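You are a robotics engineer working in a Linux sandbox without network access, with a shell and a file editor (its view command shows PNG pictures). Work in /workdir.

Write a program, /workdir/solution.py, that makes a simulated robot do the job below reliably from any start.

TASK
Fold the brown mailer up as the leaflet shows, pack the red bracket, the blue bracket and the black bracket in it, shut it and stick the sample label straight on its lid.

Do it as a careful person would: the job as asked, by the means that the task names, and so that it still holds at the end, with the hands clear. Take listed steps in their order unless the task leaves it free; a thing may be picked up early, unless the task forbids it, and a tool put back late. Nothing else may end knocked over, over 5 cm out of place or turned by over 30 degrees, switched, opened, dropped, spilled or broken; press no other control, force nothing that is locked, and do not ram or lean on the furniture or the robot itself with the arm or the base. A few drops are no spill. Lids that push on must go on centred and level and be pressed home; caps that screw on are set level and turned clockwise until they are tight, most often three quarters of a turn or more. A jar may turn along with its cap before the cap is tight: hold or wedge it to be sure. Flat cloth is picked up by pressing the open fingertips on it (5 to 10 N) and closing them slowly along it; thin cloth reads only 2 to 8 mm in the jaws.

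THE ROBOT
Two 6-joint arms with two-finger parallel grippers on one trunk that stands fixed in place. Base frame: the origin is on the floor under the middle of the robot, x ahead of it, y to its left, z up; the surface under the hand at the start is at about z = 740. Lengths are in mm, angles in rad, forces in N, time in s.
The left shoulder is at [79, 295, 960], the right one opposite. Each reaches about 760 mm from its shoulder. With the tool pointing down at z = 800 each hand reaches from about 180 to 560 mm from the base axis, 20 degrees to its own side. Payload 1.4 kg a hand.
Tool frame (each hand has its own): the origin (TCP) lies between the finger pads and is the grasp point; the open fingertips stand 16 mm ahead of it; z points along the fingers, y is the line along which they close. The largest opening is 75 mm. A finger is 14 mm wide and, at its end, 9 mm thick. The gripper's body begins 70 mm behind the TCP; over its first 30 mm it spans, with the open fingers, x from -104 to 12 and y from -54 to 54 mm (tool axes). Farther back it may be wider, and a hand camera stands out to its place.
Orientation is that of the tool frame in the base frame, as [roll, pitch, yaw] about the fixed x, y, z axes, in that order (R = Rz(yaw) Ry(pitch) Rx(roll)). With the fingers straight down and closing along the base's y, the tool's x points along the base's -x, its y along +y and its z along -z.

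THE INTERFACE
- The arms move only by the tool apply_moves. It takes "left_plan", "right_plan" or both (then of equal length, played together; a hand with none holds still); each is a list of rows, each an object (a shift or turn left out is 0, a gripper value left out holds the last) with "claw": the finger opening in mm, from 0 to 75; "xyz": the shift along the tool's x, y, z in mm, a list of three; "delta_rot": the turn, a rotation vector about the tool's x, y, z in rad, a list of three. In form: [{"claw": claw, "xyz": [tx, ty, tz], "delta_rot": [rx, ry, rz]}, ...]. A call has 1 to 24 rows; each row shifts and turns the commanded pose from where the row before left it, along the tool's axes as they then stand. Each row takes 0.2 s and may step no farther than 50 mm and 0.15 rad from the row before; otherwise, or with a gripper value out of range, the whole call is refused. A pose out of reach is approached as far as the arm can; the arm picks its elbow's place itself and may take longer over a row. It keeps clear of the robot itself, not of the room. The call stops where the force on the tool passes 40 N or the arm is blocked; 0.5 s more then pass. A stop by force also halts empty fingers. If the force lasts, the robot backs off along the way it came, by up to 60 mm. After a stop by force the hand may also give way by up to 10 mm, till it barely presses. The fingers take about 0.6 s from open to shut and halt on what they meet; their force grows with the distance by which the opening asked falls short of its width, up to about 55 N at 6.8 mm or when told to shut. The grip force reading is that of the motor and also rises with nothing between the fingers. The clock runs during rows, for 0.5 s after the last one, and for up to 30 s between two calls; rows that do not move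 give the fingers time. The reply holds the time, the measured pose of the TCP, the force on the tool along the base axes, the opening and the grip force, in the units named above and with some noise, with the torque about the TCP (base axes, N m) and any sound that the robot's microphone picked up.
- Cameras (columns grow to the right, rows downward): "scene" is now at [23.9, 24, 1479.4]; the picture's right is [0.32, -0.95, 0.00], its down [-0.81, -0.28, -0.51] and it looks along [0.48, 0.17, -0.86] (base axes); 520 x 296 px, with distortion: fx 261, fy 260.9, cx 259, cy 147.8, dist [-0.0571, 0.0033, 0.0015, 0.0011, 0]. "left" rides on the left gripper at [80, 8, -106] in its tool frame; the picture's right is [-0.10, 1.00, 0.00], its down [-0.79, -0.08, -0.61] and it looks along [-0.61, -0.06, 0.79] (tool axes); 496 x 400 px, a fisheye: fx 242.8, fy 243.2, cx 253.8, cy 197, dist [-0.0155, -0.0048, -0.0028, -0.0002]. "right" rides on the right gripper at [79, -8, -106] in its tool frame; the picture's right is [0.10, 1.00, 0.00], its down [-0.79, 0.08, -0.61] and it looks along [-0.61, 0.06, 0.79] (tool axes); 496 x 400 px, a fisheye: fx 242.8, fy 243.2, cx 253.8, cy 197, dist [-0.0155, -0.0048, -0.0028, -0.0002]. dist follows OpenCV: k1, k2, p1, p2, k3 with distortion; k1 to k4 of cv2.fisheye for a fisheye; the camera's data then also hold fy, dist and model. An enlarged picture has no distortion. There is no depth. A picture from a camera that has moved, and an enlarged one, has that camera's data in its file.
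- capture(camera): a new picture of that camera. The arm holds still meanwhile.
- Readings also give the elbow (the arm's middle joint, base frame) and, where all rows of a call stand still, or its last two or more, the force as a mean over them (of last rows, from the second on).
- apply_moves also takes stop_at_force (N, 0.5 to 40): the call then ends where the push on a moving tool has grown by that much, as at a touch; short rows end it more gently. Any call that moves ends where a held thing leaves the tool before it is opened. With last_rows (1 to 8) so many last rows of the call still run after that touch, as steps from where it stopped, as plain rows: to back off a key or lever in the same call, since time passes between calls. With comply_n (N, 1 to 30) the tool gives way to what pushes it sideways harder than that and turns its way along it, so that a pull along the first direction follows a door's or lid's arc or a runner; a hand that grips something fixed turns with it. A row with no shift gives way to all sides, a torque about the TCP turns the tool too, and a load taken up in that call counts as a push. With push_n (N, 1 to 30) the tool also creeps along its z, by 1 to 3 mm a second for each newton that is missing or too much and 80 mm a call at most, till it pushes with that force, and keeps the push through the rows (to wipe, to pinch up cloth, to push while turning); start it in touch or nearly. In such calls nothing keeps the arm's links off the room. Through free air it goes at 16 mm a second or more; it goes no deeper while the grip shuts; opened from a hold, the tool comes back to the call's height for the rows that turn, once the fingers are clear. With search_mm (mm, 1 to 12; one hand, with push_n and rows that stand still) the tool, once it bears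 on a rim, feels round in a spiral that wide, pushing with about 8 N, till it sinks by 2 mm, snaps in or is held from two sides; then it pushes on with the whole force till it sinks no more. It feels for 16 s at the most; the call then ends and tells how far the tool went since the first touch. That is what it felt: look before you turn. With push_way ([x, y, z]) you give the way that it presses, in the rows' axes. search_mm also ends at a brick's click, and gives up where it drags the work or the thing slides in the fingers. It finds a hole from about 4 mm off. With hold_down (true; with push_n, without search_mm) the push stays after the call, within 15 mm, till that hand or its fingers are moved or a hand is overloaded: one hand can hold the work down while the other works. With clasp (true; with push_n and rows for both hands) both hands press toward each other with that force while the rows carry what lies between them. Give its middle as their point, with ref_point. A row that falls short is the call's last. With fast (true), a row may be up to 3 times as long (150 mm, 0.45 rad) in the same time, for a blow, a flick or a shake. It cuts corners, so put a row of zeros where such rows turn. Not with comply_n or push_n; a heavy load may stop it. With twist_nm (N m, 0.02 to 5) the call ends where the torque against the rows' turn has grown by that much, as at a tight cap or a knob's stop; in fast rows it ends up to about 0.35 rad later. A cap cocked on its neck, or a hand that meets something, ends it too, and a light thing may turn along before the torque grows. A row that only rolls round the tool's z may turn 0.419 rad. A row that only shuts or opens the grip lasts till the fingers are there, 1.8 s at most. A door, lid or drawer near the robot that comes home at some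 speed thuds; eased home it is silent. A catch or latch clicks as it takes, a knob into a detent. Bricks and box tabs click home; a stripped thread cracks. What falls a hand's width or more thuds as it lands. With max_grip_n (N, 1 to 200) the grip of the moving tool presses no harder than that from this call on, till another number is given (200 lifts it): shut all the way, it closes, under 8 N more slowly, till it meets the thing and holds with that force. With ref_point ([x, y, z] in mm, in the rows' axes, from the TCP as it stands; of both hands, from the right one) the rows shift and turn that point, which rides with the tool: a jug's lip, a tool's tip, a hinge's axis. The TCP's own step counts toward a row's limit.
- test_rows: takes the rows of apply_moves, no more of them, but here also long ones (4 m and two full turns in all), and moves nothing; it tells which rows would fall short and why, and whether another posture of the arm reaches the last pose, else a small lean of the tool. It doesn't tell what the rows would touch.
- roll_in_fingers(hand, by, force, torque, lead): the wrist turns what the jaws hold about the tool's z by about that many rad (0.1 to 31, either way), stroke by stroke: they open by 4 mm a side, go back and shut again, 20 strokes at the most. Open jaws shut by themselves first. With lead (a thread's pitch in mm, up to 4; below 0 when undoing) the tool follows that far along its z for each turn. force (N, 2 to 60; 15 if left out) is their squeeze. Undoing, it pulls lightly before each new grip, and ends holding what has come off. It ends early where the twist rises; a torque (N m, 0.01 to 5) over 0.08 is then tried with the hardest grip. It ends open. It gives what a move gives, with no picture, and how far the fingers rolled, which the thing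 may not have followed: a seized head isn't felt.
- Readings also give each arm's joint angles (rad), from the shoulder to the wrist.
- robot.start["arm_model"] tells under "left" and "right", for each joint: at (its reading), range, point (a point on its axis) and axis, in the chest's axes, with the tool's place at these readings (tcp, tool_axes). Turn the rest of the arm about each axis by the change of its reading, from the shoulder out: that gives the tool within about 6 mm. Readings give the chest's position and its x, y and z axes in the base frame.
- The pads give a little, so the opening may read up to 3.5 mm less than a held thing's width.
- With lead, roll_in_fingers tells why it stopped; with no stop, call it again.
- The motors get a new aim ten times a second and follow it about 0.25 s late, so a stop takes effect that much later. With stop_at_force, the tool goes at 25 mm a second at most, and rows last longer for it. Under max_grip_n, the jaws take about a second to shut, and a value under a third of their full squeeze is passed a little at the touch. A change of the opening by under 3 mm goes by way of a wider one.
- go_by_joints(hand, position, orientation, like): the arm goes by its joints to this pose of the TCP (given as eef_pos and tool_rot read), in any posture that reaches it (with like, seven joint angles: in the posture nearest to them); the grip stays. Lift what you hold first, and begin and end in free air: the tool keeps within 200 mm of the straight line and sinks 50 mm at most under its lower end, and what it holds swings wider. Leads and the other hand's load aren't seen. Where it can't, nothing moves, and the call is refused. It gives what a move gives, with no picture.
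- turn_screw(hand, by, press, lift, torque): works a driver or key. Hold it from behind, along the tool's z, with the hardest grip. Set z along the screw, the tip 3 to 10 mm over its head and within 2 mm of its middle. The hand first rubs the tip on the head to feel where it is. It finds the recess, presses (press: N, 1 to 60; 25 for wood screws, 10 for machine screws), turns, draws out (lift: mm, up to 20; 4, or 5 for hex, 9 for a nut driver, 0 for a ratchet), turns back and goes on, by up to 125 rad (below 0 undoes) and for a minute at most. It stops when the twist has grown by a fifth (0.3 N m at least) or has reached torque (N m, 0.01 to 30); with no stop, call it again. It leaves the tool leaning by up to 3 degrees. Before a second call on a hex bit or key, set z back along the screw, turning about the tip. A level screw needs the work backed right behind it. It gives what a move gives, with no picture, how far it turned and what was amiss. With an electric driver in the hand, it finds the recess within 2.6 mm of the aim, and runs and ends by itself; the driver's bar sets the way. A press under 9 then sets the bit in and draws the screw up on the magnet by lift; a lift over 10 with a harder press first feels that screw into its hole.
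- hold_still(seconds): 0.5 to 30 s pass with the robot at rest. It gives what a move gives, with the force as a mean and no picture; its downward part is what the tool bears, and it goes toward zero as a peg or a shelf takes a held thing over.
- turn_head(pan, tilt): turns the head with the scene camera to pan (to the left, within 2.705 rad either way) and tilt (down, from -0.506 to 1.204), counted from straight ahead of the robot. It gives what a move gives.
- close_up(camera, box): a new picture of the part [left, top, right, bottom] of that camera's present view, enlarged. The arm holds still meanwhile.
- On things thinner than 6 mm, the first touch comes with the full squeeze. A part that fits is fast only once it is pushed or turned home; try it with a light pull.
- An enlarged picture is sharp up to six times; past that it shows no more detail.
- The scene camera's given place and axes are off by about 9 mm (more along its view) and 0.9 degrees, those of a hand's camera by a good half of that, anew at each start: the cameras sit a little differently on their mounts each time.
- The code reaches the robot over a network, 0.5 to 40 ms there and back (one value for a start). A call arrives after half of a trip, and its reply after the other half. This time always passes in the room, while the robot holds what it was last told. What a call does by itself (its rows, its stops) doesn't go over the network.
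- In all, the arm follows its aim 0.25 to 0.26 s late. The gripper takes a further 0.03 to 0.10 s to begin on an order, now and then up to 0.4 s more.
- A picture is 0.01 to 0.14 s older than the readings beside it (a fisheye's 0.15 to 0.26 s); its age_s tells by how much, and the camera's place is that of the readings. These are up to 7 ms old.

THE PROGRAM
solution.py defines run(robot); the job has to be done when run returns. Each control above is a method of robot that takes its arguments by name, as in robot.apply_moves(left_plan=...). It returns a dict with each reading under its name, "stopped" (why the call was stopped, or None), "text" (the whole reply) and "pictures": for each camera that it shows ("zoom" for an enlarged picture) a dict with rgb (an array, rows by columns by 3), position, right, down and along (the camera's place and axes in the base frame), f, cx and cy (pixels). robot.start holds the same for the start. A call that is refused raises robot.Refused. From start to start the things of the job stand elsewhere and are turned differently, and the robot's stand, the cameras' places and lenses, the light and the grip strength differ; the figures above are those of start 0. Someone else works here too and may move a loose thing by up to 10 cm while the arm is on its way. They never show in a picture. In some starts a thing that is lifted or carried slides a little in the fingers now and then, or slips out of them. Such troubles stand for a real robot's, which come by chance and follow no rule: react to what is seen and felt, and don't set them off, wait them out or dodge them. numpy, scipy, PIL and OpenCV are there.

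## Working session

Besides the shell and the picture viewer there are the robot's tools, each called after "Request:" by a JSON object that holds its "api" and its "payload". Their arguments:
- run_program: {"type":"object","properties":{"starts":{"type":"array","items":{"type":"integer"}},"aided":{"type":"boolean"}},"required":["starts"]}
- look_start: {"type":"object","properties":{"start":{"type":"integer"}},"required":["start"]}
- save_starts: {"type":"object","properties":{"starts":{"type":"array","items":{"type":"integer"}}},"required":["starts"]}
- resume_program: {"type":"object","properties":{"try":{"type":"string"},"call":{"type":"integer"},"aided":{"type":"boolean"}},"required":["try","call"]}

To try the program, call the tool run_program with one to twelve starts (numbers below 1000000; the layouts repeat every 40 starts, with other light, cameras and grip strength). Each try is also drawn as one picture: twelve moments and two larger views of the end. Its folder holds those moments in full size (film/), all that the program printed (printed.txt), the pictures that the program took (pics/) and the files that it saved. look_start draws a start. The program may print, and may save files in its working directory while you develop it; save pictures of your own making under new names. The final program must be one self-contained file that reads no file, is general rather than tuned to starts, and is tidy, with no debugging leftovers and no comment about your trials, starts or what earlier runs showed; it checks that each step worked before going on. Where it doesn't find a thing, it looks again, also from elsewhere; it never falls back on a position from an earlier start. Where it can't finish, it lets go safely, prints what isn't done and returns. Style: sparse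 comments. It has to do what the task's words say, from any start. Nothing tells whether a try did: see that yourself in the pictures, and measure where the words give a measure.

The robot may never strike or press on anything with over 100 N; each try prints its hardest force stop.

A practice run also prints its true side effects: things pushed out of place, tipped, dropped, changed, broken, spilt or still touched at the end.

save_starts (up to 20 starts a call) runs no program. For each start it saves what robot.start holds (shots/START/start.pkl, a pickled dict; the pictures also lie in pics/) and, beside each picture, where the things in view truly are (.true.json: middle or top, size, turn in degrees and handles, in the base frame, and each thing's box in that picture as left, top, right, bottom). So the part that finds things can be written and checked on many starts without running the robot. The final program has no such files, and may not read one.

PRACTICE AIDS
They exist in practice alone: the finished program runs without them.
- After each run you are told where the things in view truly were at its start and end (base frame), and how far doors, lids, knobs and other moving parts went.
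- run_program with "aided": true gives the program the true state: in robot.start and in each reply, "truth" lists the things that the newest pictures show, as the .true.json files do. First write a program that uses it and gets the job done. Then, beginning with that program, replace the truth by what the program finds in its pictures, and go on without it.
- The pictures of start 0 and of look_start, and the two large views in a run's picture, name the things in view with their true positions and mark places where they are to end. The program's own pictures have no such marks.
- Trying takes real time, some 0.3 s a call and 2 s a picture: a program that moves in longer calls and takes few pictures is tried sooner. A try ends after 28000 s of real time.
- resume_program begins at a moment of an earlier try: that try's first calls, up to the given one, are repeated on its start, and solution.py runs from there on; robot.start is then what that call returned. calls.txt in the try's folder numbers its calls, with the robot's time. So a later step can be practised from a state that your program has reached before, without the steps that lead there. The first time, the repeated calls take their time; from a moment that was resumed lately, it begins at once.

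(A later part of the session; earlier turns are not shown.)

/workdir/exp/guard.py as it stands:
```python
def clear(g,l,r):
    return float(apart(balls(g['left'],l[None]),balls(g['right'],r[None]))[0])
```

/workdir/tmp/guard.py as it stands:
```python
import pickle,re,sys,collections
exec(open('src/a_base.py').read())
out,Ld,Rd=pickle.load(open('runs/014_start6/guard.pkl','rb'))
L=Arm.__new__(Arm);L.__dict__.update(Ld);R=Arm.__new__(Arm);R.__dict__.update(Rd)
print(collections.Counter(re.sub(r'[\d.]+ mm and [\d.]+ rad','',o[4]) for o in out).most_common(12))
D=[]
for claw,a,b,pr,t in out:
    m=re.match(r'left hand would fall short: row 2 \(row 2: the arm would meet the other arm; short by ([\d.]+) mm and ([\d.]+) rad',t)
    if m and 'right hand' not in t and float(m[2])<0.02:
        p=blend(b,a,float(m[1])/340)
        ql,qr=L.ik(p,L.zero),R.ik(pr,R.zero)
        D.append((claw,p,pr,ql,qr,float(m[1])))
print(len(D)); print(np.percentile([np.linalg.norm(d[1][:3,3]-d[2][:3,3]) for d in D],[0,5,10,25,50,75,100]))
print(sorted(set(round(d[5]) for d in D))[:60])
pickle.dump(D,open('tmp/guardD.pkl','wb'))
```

Request:
{"api": "resume_program", "payload": {"try": "100_start6", "call": 631, "aided": true}}

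```text
start 6: the program ran to its end; ended at 1010 s after 35 calls; force stops 0; side effects: none; picture: runs/108_start6/film.png
truly, at the start (base frame, mm): brown mailer middle [451.0, 53.0, 741.0], turned -86.0 degrees; red bracket middle [473.0, -246.0, 758.0], turned -1.0 degrees; brown mailer inside top [455.0, 53.0, 743.0], turned -86.0 degrees; blue bracket middle [364.0, -201.0, 758.0], turned 106.0 degrees; black bracket middle [401.0, -269.0, 758.0], turned -48.0 degrees; sample label middle [614.0, -165.0, 815.0], turned -74.0 degrees; brown mailer front wall middle [367.0, 46.0, 741.0], turned to 0.0 degrees (shut 90.0, open 0.0); brown mailer right front ear middle [376.0, -68.0, 741.0], turned to -0.0 degrees (shut 90.0, open 0.0); brown mailer right inner wall middle [466.0, -134.0, 741.0], turned to 0.0 degrees (shut 90.0, open 0.0); brown mailer left front ear middle [359.0, 161.0, 741.0], turned to -0.0 degrees (shut 90.0, open 0.0); pallet bracket middle [420.0, -373.0, 762.0], turned -93.0 degrees; brown mailer right wall top middle [463.0, -102.0, 741.0], turned to 0.0 degrees (shut 90.0, open 0.0); brown mailer right outer wall middle [461.0, -70.0, 741.0], turned to -0.0 degrees (shut 90.0, open 0.0); pallet bracket middle [420.0, -427.0, 762.0], turned -90.0 degrees; brown mailer left outer wall middle [442.0, 175.0, 741.0], turned to -0.0 degrees (shut 90.0, open 0.0); pallet bracket middle [520.0, -373.0, 762.0], turned -88.0 degrees
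truly, at the end (base frame, mm): brown mailer middle [387.0, -38.0, 741.0], turned -100.0 degrees; sample label middle [584.0, -175.0, 773.0], turned -74.0 degrees; brown mailer back wall middle [446.0, -49.0, 771.0], turned to 83.9 degrees (shut 90.0, open 0.0); brown mailer right back ear middle [405.0, -133.0, 772.0], turned to 89.5 degrees (shut 90.0, open 0.0); brown mailer lid middle [395.0, -40.0, 797.0], turned to 98.5 degrees (shut 90.0, open 0.0); brown mailer right inner wall middle [371.0, -123.0, 772.0], turned to 100.6 degrees (shut 90.0, open 0.0); brown mailer right outer wall middle [370.0, -130.0, 771.0], turned to 89.6 degrees (shut 90.0, open 0.0); brown mailer right wall top middle [371.0, -127.0, 800.0], turned to 78.5 degrees (shut 90.0, open 0.0); brown mailer tuck flap middle [337.0, -29.0, 769.0], turned to 79.9 degrees (shut 90.0, open 0.0); brown mailer left wall top middle [403.0, 51.0, 800.0], turned to 80.1 degrees (shut 90.0, open 0.0); brown mailer front wall middle [328.0, -27.0, 770.0], turned to 83.4 degrees (shut 90.0, open 0.0); brown mailer left lid wing middle [408.0, 36.0, 776.0], turned to 103.2 degrees (shut 90.0, open 0.0); brown mailer left front ear middle [369.0, 57.0, 772.0], turned to 89.4 degrees (shut 90.0, open 0.0); brown mailer left inner wall middle [402.0, 47.0, 772.0], turned to 99.1 degrees (shut 90.0, open 0.0); brown mailer left outer wall middle [404.0, 54.0, 771.0], turned to 89.5 degrees (shut 90.0, open 0.0); label feeder middle [655.0, -154.0, 777.0], turned -74.0 degrees
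truly, parts that move: brown mailer front wall turns from 90 (shut) to 0 (open) degrees: 0 at the start, 0 to 83.9 on the way, 83.4 at the end; brown mailer right front ear turns from 90 (shut) to 0 (open) degrees: -0 at the start, -0 to -0 on the way, -0 at the end; brown mailer right inner wall turns from 90 (shut) to 0 (open) degrees: 0 at the start, 0 to 100.6 on the way, 100.6 at the end; brown mailer left front ear turns from 90 (shut) to 0 (open) degrees: -0 at the start, -0 to 89.4 on the way, 89.4 at the end; brown mailer right wall top turns from 90 (shut) to 0 (open) degrees: 0 at the start, 0 to 78.5 on the way, 78.5 at the end; brown mailer right outer wall turns from 90 (shut) to 0 (open) degrees: -0 at the start, -0 to 89.6 on the way, 89.6 at the end; brown mailer left outer wall turns from 90 (shut) to 0 (open) degrees: -0 at the start, -0 to 89.5 on the way, 89.5 at the end; brown mailer back wall turns from 90 (shut) to 0 (open) degrees: 83.8 at the start, 83.8 to 84 on the way, 83.9 at the end
 stop   #633 [31. 64.  3.] w0 g37 (392 -38 -98 t0) lid=22 tuck=53 lw=104 rw=104
push (42, 0, 0, 180) 41.168975593231465
 push   #637 [-26.  17. 196.] w42 g0 (392 -38 -98 t0) lid=23 tuck=58 lw=103 rw=104
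 push   #639 [-27. -15. 163.] w42 g0 (392 -38 -98 t0) lid=42 tuck=67 lw=103 rw=103
 push   #641 [-27. -26. 134.] w42 g0 (392 -38 -98 t0) lid=53 tuck=78 lw=103 rw=103
 push   #643 [-29. -27. 117.] w42 g0 (392 -38 -98 t0) lid=60 tuck=88 lw=103 rw=103
 push   #645 [-29. -33. 100.] w42 g0 (394 -39 -101 t0) lid=69 tuck=89 lw=103 rw=103
 push   #647 [-30. -36.  87.] w42 g0 (394 -40 -102 t0) lid=75 tuck=89 lw=103 rw=103
 c32    #649 [-28. -44.  72.] w32 g0 (391 -39 -101 t0) lid=83 tuck=88 lw=103 rw=103
 c22    #651 [-27. -46.  69.] w22 g0 (389 -38 -100 t0) lid=87 tuck=87 lw=103 rw=103
 c12    #653 [-27. -50.  65.] w12 g0 (389 -38 -100 t0) lid=91 tuck=85 lw=103 rw=103
 up     #656 [-25. -50.  99.] w12 g0 (389 -38 -100 t0) lid=91 tuck=85 lw=103 rw=103
 press  #658 [-23. -29.  59.] w0 g41 (388 -37 -100 t0) lid=98 tuck=80 lw=103 rw=103
 off    #662 [-24. -27. 122.] w0 g42 (389 -37 -100 t0) lid=98 tuck=80 lw=103 rw=103
 later  #665 [-24. -27. 122.] w0 g41 (389 -37 -100 t0) lid=98 tuck=80 lw=103 rw=103
STATE shut call 666
```

```bash
cd /workdir; ls; wc -l src/*.py exp/lib.py exp/dev.py exp/guard.py
```

```text
build.py
exp
mont.py
pics
runs
shots
solution.py
src
start0
tmp
  245 src/a_base.py
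  136 src/b_rig.py
  138 src/c_box.py
  144 src/d_see.py
  142 src/e_cal.py
   84 src/f_plan.py
   95 src/g_weave.py
  315 exp/lib.py
   54 exp/dev.py
    2 exp/guard.py
 1355 total
```

```bash
cd /workdir; cat src/a_base.py src/b_rig.py src/c_box.py
```

```text
import cv2
import numpy as np
from scipy.ndimage import map_coordinates
from scipy.optimize import least_squares
from scipy.spatial import ConvexHull
from scipy.spatial.transform import Rotation

TABLE = 740.0
HANDS = ("left", "right")
X, Y, Z = np.eye(3)
rad = np.radians


class Failed(Exception):
    pass


def vec(*a):
    return np.array(a, float)


def unit(v):
    v = np.asarray(v, float)
    return v / np.linalg.norm(v, axis=-1, keepdims=True)


def dot(a, b):
    return (a * b).sum(-1)


def rot(v):
    x, y, z = v
    a = (x * x + y * y + z * z) ** 0.5
    if a < 1e-12:
        return np.eye(3)
    k = np.array([[0, -z, y], [z, 0, -x], [-y, x, 0]]) / a
    return np.eye(3) + np.sin(a) * k + (1 - np.cos(a)) * k @ k


def rotvec(r):
    return Rotation.from_matrix(r).as_rotvec()


def frame(r=np.eye(3), p=(0, 0, 0)):
    t = np.eye(4)
    t[:3, :3], t[:3, 3] = r, p
    return t


def inv(t):
    return frame(t[:3, :3].T, -t[:3, :3].T @ t[:3, 3])


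def at(t, p):
    return np.asarray(p, float) @ t[:3, :3].T + t[:3, 3]


def nudge(x):
    return frame(rot(x[3:6]), x[:3])


def hinge(point, axis, angle):
    r = rot(np.asarray(axis, float) * angle)
    return frame(r, point - r @ point)


def flat(x, y, yaw, z=TABLE):
    return frame(rot(Z * yaw), (x, y, z))


def yaw_of(t):
    return np.arctan2(t[1, 0], t[0, 0])


def wrap(a, period=2 * np.pi):
    return (a + period / 2) % period - period / 2


def blend(a, b, s):
    turn = rot(s * rotvec(b[:3, :3] @ a[:3, :3].T))
    return frame(turn @ a[:3, :3], (1 - s) * a[:3, 3] + s * b[:3, 3])


def gap(a, b):
    return np.linalg.norm(a[:3, 3] - b[:3, 3]), np.linalg.norm(rotvec(a[:3, :3].T @ b[:3, :3]))


def shifted(t, d):
    return frame(t[:3, :3], t[:3, 3] + d)


def read_pose(reply, hand):
    r = Rotation.from_euler("xyz", reply[hand + "_tool_rot"]).as_matrix()
    return frame(r, reply[hand + "_eef_pos"])


# ---------------------------------------------------------------- arms

WRIST = vec(-44, 0, -166.3)
JOINTS = [0, 1, 3, 4, 5, 6]
MASSES = vec(0, 1.4, 1.0, 0.45, 0.4, 0.7)
GIVE = vec(0, 0.00075, 0.0003, 0.0055, 0.007, 0)  # unread bending, rad per N m
SOFT = 1 / vec(80, 80, 80, 10.5, 10, 10)  # the motors' yield, rad per N m
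DRAG = vec(2.5, 7, 4, 4, 6, 4.5) / 1000  # how far friction makes each joint trail, rad
TIP = vec(1, 0, 16)


class Arm:
    """Kinematics. `error` holds the joints' offsets from their readings, then the shoulder's misplacement."""

    def __init__(self, hand, start):
        model = start["arm_model"][hand]
        chest = np.array(start["chest position"], float)
        self.hand = hand
        self.side = 1 if hand == "left" else -1
        self.points = np.array(model["point"])[JOINTS] + chest
        self.axes = unit(np.array(model["axis"])[JOINTS])
        self.zero = np.array(model["at"])[JOINTS]
        self.limits = np.array(model["range"])[JOINTS]
        axes = Rotation.from_matrix(np.array(model["tool_axes"]).T).as_matrix()
        self.tool = frame(axes, model["tcp"] + chest)
        self.error = np.zeros(11)
        self.command = read_pose(start, hand)
        self.synced = True
        self.claw = 75.0
        self.bias = np.zeros(6)
        self.note(start)
        self.forget()

    def forget(self):
        """Takes where the arm is for where it should be."""
        self.aim, self.want, self.trend, self.push = self.pose, self.q, np.zeros(6), np.zeros(3)

    def note(self, reply):
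        self.q = np.array(reply[self.hand + "_joint angles"])[JOINTS]
        self.read = read_pose(reply, self.hand)
        self.force = np.array(reply[self.hand + "_wrist_force"])
        self.width = reply[self.hand + "_width"]

    def links(self, q):
        t, out = np.eye(4), []
        for p, a, d in zip(self.points, self.axes, q - self.zero):
            t = t @ hinge(p, a, d)
            out.append(t)
        return out

    def fk(self, q):
        return self.links(q)[-1] @ self.tool

    def ik(self, goal):
        """Joint angles for one pose or a stack of them; nan beyond reach."""
        x, y, z, p = np.moveaxis(goal[..., :3, :], -1, 0)
        wrist = p + WRIST[0] * x + WRIST[2] * z - self.points[0] * (1, 1, 0) - self.points[1] * Z
        bearing = np.arctan2(wrist[..., 1], wrist[..., 0])
        out = np.stack([np.cos(bearing), np.sin(bearing), 0 * bearing], -1)
        pitch = np.arctan2(dot(z, out), z[..., 2]) % (2 * np.pi)
        r, h = dot(wrist, out) - 20 - 74 * np.sin(pitch), wrist[..., 2] - 74 * np.cos(pitch)
        upper, fore, crook = 264.0, np.hypot(60, 245), np.arctan2(60, 245)
        with np.errstate(invalid="ignore"):
            elbow = np.arccos((r * r + h * h - upper ** 2 - fore ** 2) / (2 * upper * fore))
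        shoulder = np.arctan2(r, h) - np.arctan2(fore * np.sin(elbow), upper + fore * np.cos(elbow))
        across = np.cos(pitch)[..., None] * out - np.sin(pitch)[..., None] * Z
        return np.stack([-self.side * bearing, shoulder, elbow + crook, pitch - shoulder - elbow - crook,
                         np.arccos(np.clip(-self.side * dot(z, np.cross(Z, out)), -1, 1)),
                         self.side * np.arctan2(dot(y, across), dot(x, across))], -1)

    def margin(self, q):
        return np.nan_to_num(np.minimum(q - self.limits[:, 0], self.limits[:, 1] - q).min(-1), nan=-1)

    def sag(self, q):
        links = self.links(q)
        p = np.array([at(l, p) for l, p in zip(links, self.points)])
        axes = np.array([l[:3, :3] @ a for l, a in zip(links, self.axes)])
        centres = np.array([p[0], (p[1] + p[2]) / 2, (p[2] + p[3]) / 2, p[4], p[5],
                            at(links[-1] @ self.tool, (-40, 0, -90))])
        moments = np.cumsum((MASSES[:, None] * centres)[::-1], 0)[::-1] - np.cumsum(MASSES[::-1])[::-1, None] * p
        return GIVE * 9.81e-3 * (moments[:, 0] * axes[:, 1] - moments[:, 1] * axes[:, 0])

    def shoulder(self, error):
        return frame(p=error[6:9]) @ hinge(self.points[0], (error[9], error[10], 0), 1)

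    def truly(self, q, error=None, sag=None):
        error = self.error if error is None else error
        return self.shoulder(error) @ self.fk(q + error[:6] + (self.sag(q) if sag is None else sag))

    def solve(self, goal):
        """Joint readings that put the tool truly at goal."""
        q = self.ik(inv(self.shoulder(self.error)) @ goal)
        return q - self.error[:6] - (self.sag(q) if q.ndim == 1 else 0)

    def reaches(self, goal, margin=0.04):
        return self.margin(self.solve(goal)) > margin

    def torques(self, q, force):
        links = self.links(q)
        tip = at(links[-1] @ self.tool, TIP)
        return np.array([l[:3, :3] @ a @ np.cross(tip - at(l, p), force)
                         for l, a, p in zip(links, self.axes, self.points)]) / 1000

    def order(self, goal, push):
        """The next pose to command so that the tool is at goal while its tips press with push (N)."""
        q = self.solve(goal)
        if self.margin(q) < 0:
            raise Failed("a pose is out of the %s arm's reach" % self.hand)
        self.trend = np.clip(self.trend + (q - self.want) / 0.004, -1, 1)
        self.aim, self.want, self.push = goal, q, push
        q = q + DRAG * self.trend - self.bias + (SOFT * self.torques(q, push) if push.any() else 0)
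        return self.fk(np.clip(q, *self.limits.T))

    @property
    def pose(self):
        return self.truly(self.q)


# ---------------------------------------------------------------- cameras

def camera_pose(pic):
    axes = np.column_stack([pic["right"], pic["down"], pic["along"]])
    return frame(Rotation.from_matrix(axes).as_matrix(), pic["position"])


def pixels(pic, q):
    x, y, z = q[..., 0], q[..., 1], q[..., 2]
    if pic.get("model") == "fisheye":
        r = np.hypot(x, y) + 1e-9
        th = np.arctan2(r, z)
        s = th * np.polyval(np.r_[pic["dist"][::-1], 1], th * th) / r
        u, v = x * s, y * s
    else:
        u, v = x / np.maximum(z, 1), y / np.maximum(z, 1)
        if pic.get("model") == "radial":
            k1, k2, p1, p2, k3 = pic["dist"]
            r2 = np.minimum(u * u + v * v, 3)
            s = 1 + r2 * (k1 + r2 * (k2 + r2 * k3))
            u, v = (u * s + 2 * p1 * u * v + p2 * (r2 + 2 * u * u),
                    v * s + p1 * (r2 + 2 * v * v) + 2 * p2 * u * v)
    return np.stack([pic["cx"] + pic["f"] * u, pic["cy"] + pic.get("fy", pic["f"]) * v], -1)


def project(pic, cam, points):
    return pixels(pic, at(inv(cam), points))


def sample(image, uv):
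    return map_coordinates(image, [uv[..., 1], uv[..., 0]], order=1, cval=np.nan)


# ---------------------------------------------------------------- the robot

DOWN = np.diag([-1.0, 1.0, -1.0])


class Eye:
    """What a camera's true mount (error[:6]) and lens (error[6:9]) have beyond the given ones."""

    def __init__(self, pic):
        self.pic = {k: v for k, v in pic.items() if k != "rgb"}
        self.tone = bench_tone(pic)
        self.nominal = np.eye(4)
        self.error = np.zeros(9)
        self.tips = [None, None]

    def corrected(self, pic, error=None):
        scale, du, dv = (self.error if error is None else error)[6:9]
        zoom = pic["f"] / self.pic["f"]
        return dict(pic, f=pic["f"] * (1 + scale), fy=pic.get("fy", pic["f"]) * (1 + scale),
                    cx=pic["cx"] + du * zoom, cy=pic["cy"] + dv * zoom)


class Rig:
    """Moves both hands along true poses and keeps track of what they were told."""

    def __init__(self, robot):
        self.robot = robot
        self.arms = {h: Arm(h, robot.start) for h in HANDS}
        self.last = robot.start
        self.eyes = {name: Eye(pic) for name, pic in robot.start["pictures"].items()}
        for hand, arm in self.arms.items():
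            self.eyes[hand].nominal = inv(arm.fk(arm.q)) @ camera_pose(robot.start["pictures"][hand])

    def __getitem__(self, hand):
        return self.arms[hand]

    def call(self, name, **args):
        reply = getattr(self.robot, name)(**args)
        if "left_eef_pos" in reply:
            self.last = reply
            for arm in self.arms.values():
                arm.note(reply)
        return reply

    def play(self, paths, **options):
        """paths: hand -> [(commanded pose, opening)], one row each. Returns why it stopped."""
        count = max(len(p) for p in paths.values())
        for first in range(0, count, 24):
            plans, ends = {}, {}
            for hand, path in paths.items():
                here, rows = self[hand].command, []
                for k in range(first, min(first + 24, count)):
                    pose, claw = path[min(k, len(path) - 1)]
                    step = inv(here) @ pose
                    shift, turn = step[:3, 3].round(1), rotvec(step[:3, :3]).round(3)
                    rows.append({"xyz": shift.tolist(), "delta_rot": turn.tolist(),
                                 "claw": float(np.clip(claw, 0, 75))})
                    here = here @ frame(rot(turn), shift)
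                plans[hand + "_plan"], ends[hand] = rows, (here, claw)
            reply = self.call("apply_moves", **plans, **options)
            short = [hand for hand in ends if hand + " hand out of reach" in reply["text"]]
            for hand, (pose, claw) in ends.items():
                arm = self[hand]
                arm.command, arm.claw = pose, claw
                if reply["stopped"] or hand in short:
                    arm.command, arm.synced = arm.read, False
                    arm.forget()
            if reply["stopped"] or short:
                return reply["stopped"] or "out of reach"
        return None

    def move(self, step=25.0, turn=0.12, rest=0, options=None, **ways):
        """ways: hand -> leg or legs; a leg is a true pose, or (pose, opening), or (pose, opening, push)."""
        ways = {h: w if isinstance(w, list) else [w] for h, w in ways.items()}
        paths = {h: [] for h in ways}
        here = {h: (self[h].aim, self[h].claw, self[h].push) for h in ways}
        for k in range(max(map(len, ways.values()))):
            goals = {}
            for hand, way in ways.items():
                leg = way[min(k, len(way) - 1)]
                leg = leg if isinstance(leg, tuple) else (leg,)
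                goals[hand] = leg + (None, here[hand][1], np.zeros(3))[len(leg):]
            count = int(np.ceil(max(max(*np.divide(gap(here[h][0], goals[h][0]), (step, turn)), 1,
                                        np.linalg.norm(goals[h][2] - here[h][2]) / 4) for h in ways)))
            for hand in ways:
                (a, ca, fa), (b, cb, fb) = here[hand], goals[hand]
                paths[hand] += [(self[hand].order(blend(a, b, s), fa + s * (fb - fa)), ca + s * (cb - ca))
                                for s in np.arange(1, count + 1) / count]
            here = goals
        for path in paths.values():
            path += [path[-1]] * rest
        return self.play(paths, **(options or {}))

    def settle(self, hand):
        """After a move through free air: allows for where the arm has come to rest."""
        arm = self[hand]
        arm.bias = np.clip(arm.bias + 0.8 * (arm.q - arm.want), -0.025, 0.025)

    def jump(self, hand, pose):
        arm = self[hand]
        q = arm.solve(pose)
        order = arm.fk(q)
        self.call("go_by_joints", hand=hand, position=order[:3, 3].tolist(),
                  orientation=Rotation.from_matrix(order[:3, :3]).as_euler("xyz").tolist(),
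                  like=np.insert(q, 2, 0).tolist())
        arm.command, arm.synced, arm.bias = order, True, np.zeros(6)
        arm.forget()

    def grip(self, rest=0, options=None, **claws):
        return self.play({h: [(self[h].command, c)] * (1 + rest) for h, c in claws.items()}, **(options or {}))

    def look(self, camera, box=None):
        if box is None:
            pic = self.call("capture", camera=camera)["pictures"][camera]
        else:
            pic = self.call("close_up", camera=camera, box=[int(b) for b in box])["pictures"]["zoom"]
        eye = self.eyes[camera]
        base = camera_pose(pic) if camera == "scene" else self[camera].pose @ eye.nominal
        view = View(eye.corrected(pic), base @ nudge(eye.error), eye.tone)
        view.raw = pic
        return view


def heading(angle):
    return vec(np.cos(angle), np.sin(angle), 0)


def attitude(camera, toward=0, tilt=0):
    """Fingers down with the camera standing out to one bearing, then pointed toward another (degrees)."""
    return rot(np.cross(-Z, heading(rad(toward))) * rad(tilt)) @ rot(Z * rad(camera - 180)) @ DOWN


def tip_at(r, point, tip=TIP):
    return frame(r, point - r @ tip)


# ---------------------------------------------------------------- the mailer

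CARD = 3.0
MID = CARD / 2
WALL_X, WALL_Y, EAR_X, WING_X = 93.4, 56.6, 90.2, 82.6
TOP_X, INNER_X, END_X = 151.4, 158.2, 213.8
LID_Y, TUCK_Y, END_Y = 114.5, 224.6, 277.0
SIDES = {"left": -1, "right": 1}


def both(half):
    return np.array(half + [(-x, y) for x, y in half[::-1] if x], float)


class Panel:
    """One stiff piece of the blank. Its frame sits on its crease, with x pointing across it and z inward."""

    def __init__(self, parent, origin, bearing, outline):
        self.parent = parent
        self.seat = flat(*origin, rad(bearing), MID)
        outline = np.array(outline, float)
        area = np.sum(outline[:, 0] * np.roll(outline[:, 1], -1) - outline[:, 1] * np.roll(outline[:, 0], -1))
        outline = outline if area > 0 else outline[::-1]
        self.outline = at(inv(self.seat), np.c_[outline, np.full(len(outline), MID)])
        self.length = self.outline[:, 0].max()
        corners = self.outline[:, :2].astype(np.float32)
        grid = np.mgrid[8:self.length:14, -98:99:14].reshape(2, -1).T
        inside = [p for p in grid if cv2.pointPolygonTest(corners, tuple(map(float, p)), True) > 3]
        rim = [a + (b - a) * s for a, b in zip(corners, np.roll(corners, -1, 0))
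               for s in np.arange(0, 1, 1 / np.ceil(np.linalg.norm(b - a) / 8))]
        self.points = np.pad(np.array(rim + inside), ((0, 0), (0, 1)))


def cut_panels():
    notch = [(0, -103.3), (5.5, -104.8), (9.5, -108.8), (11, -114.3)]
    ear = vec((90.2, 60), (138, 60), (142, 64), (142, 96.8), (117.5, 110.8), (90.2, 112.5))
    wing = vec((82.6, 117.7), (92.3, 119.2), (102.6, 125.6), (114.7, 138.7), (130.8, 164.3), (130.8, 201.2),
               (82.6, 217.6))
    tuck = [(77.1, TUCK_Y), (77.1, 253), (76.1, 260.7), (72.2, 268.4), (64.7, 274.5), (54.5, END_Y)]
    inner = [(53.9, INNER_X), (50.8, END_X), (41, END_X), (39.5, 216.5), (20, 216.5), (18.5, END_X)]
    panels = {
        "base": Panel(None, (0, 0), 0, both([(WALL_X, -WALL_Y), (WALL_X, WALL_Y)])),
        "front": Panel("base", (0, -WALL_Y), -90, both(notch + [(EAR_X, -114.3), (EAR_X, -WALL_Y)])),
        "back": Panel("base", (0, WALL_Y), 90, both([(EAR_X, WALL_Y), (EAR_X, LID_Y)])),
        "lid": Panel("back", (0, LID_Y), 90, both([(WING_X, LID_Y), (WING_X, TUCK_Y)])),
        "tuck": Panel("lid", (0, TUCK_Y), 90, both(tuck))}
    for side, s in SIDES.items():
        bearing = 90 - 90 * s
        for name, parent, x, half in (("outer", "base", WALL_X, [(58.2, WALL_X), (58.2, TOP_X)]),
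                                      ("top", side + " outer", TOP_X, [(53.9, TOP_X), (53.9, INNER_X)]),
                                      ("inner", side + " top", INNER_X, inner)):
            panels[side + " " + name] = Panel(parent, (s * x, 0), bearing, both(half)[:, ::-1] * (s, 1))
        panels[side + " front ear"] = Panel("front", (s * EAR_X, -80), bearing, ear * (s, -1))
        panels[side + " back ear"] = Panel("back", (s * EAR_X, 80), bearing, ear * (s, 1))
        panels[side + " wing"] = Panel("lid", (s * WING_X, 182), bearing, wing * (s, 1))
    return panels


PANELS = cut_panels()


def folded(degrees):
    return frame(rot(-Y * rad(degrees)))


class Box:
    """Where the mailer's base lies and how far each crease is folded, in degrees."""

    def __init__(self, pose, angles=None):
        self.pose = pose
        self.angles = dict(dict.fromkeys(list(PANELS)[1:], 0.0), **(angles or {}))

    def crease(self, name):
        """The panel's frame as it would be with its crease flat."""
        panel = PANELS[name]
        if panel.parent is None:
            return self.pose @ panel.seat
        return self.frame(panel.parent) @ inv(PANELS[panel.parent].seat) @ panel.seat

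    def frame(self, name):
        return self.crease(name) @ folded(self.angles.get(name, 0))

    def bent(self, angles):
        return Box(self.pose, dict(self.angles, **angles))

    def moved(self, pose):
        return Box(pose, self.angles)

    def cloud(self, names=PANELS):
        return np.concatenate([at(self.frame(name), PANELS[name].points) for name in names])

    def raised(self, but=()):
        points = self.cloud([name for name in PANELS if name not in but])
        return points[points[:, 2] > self.pose[2, 3] + 12]


# ---------------------------------------------------------------- the hand's bulk

class Block:
    """A convex piece of the hand, from its rectangular sections (z, x from, x to, y from, y to)."""

    def __init__(self, *sections):
        self.corners = np.array([(x, y, z) for z, x0, x1, y0, y1 in sections for x in (x0, x1) for y in (y0, y1)], float)
        self.faces = np.unique(ConvexHull(self.corners).equations.round(5), axis=0).astype(np.float32)

    def distance(self, points):
        return (points @ self.faces[:, :3].T + self.faces[:, 3]).max(-1)


FINGER = [Block((16, -6, 8, 0, 9), (0, -22, 8, 0, 10), (-32, -56, 8, 0, 17)),
          Block((-32, -56, 8, 0, 17), (-50, -90, 8, 0, 26), (-66, -90, 8, 0, 28))]
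BODY = [Block((-58, -92, 10, -44, 44), (-70, -104, 12, -54, 54), (-100, -104, 12, -56, 56), (-126, -100, 10, -56, 56)),
        Block((-96, 0, 100, -28, 28), (-140, 0, 108, -28, 28)),
        Block((-120, -80, -8, -36, 36), (-205, -84, -4, -40, 40))]


def hand_corners(claw):
    finger = np.concatenate([b.corners for b in FINGER]) + Y * claw / 2
    return np.concatenate([finger, finger * (1, -1, 1)] + [b.corners for b in BODY])


def room(pose, claw, cloud, fingers=True):
    """How far the hand stays from these points."""
    points = at(inv(pose), cloud)
    found = [b.distance(points).min() for b in BODY]
    if fingers:
        points[:, 1] = np.abs(points[:, 1]) - claw / 2
        found += [b.distance(points).min() for b in FINGER]
    return min(found)


def gripping(box, name, point, slant=0, flip=False):
    """The tool's pose with its tips closed on a point of a panel, slanted in its plane toward its y."""
    z = -vec(np.cos(rad(slant)), np.sin(rad(slant)), 0)
    y = -Z if flip else Z
    return box.frame(name) @ tip_at(np.c_[np.cross(y, z), y, z], vec(*point, 0))
```

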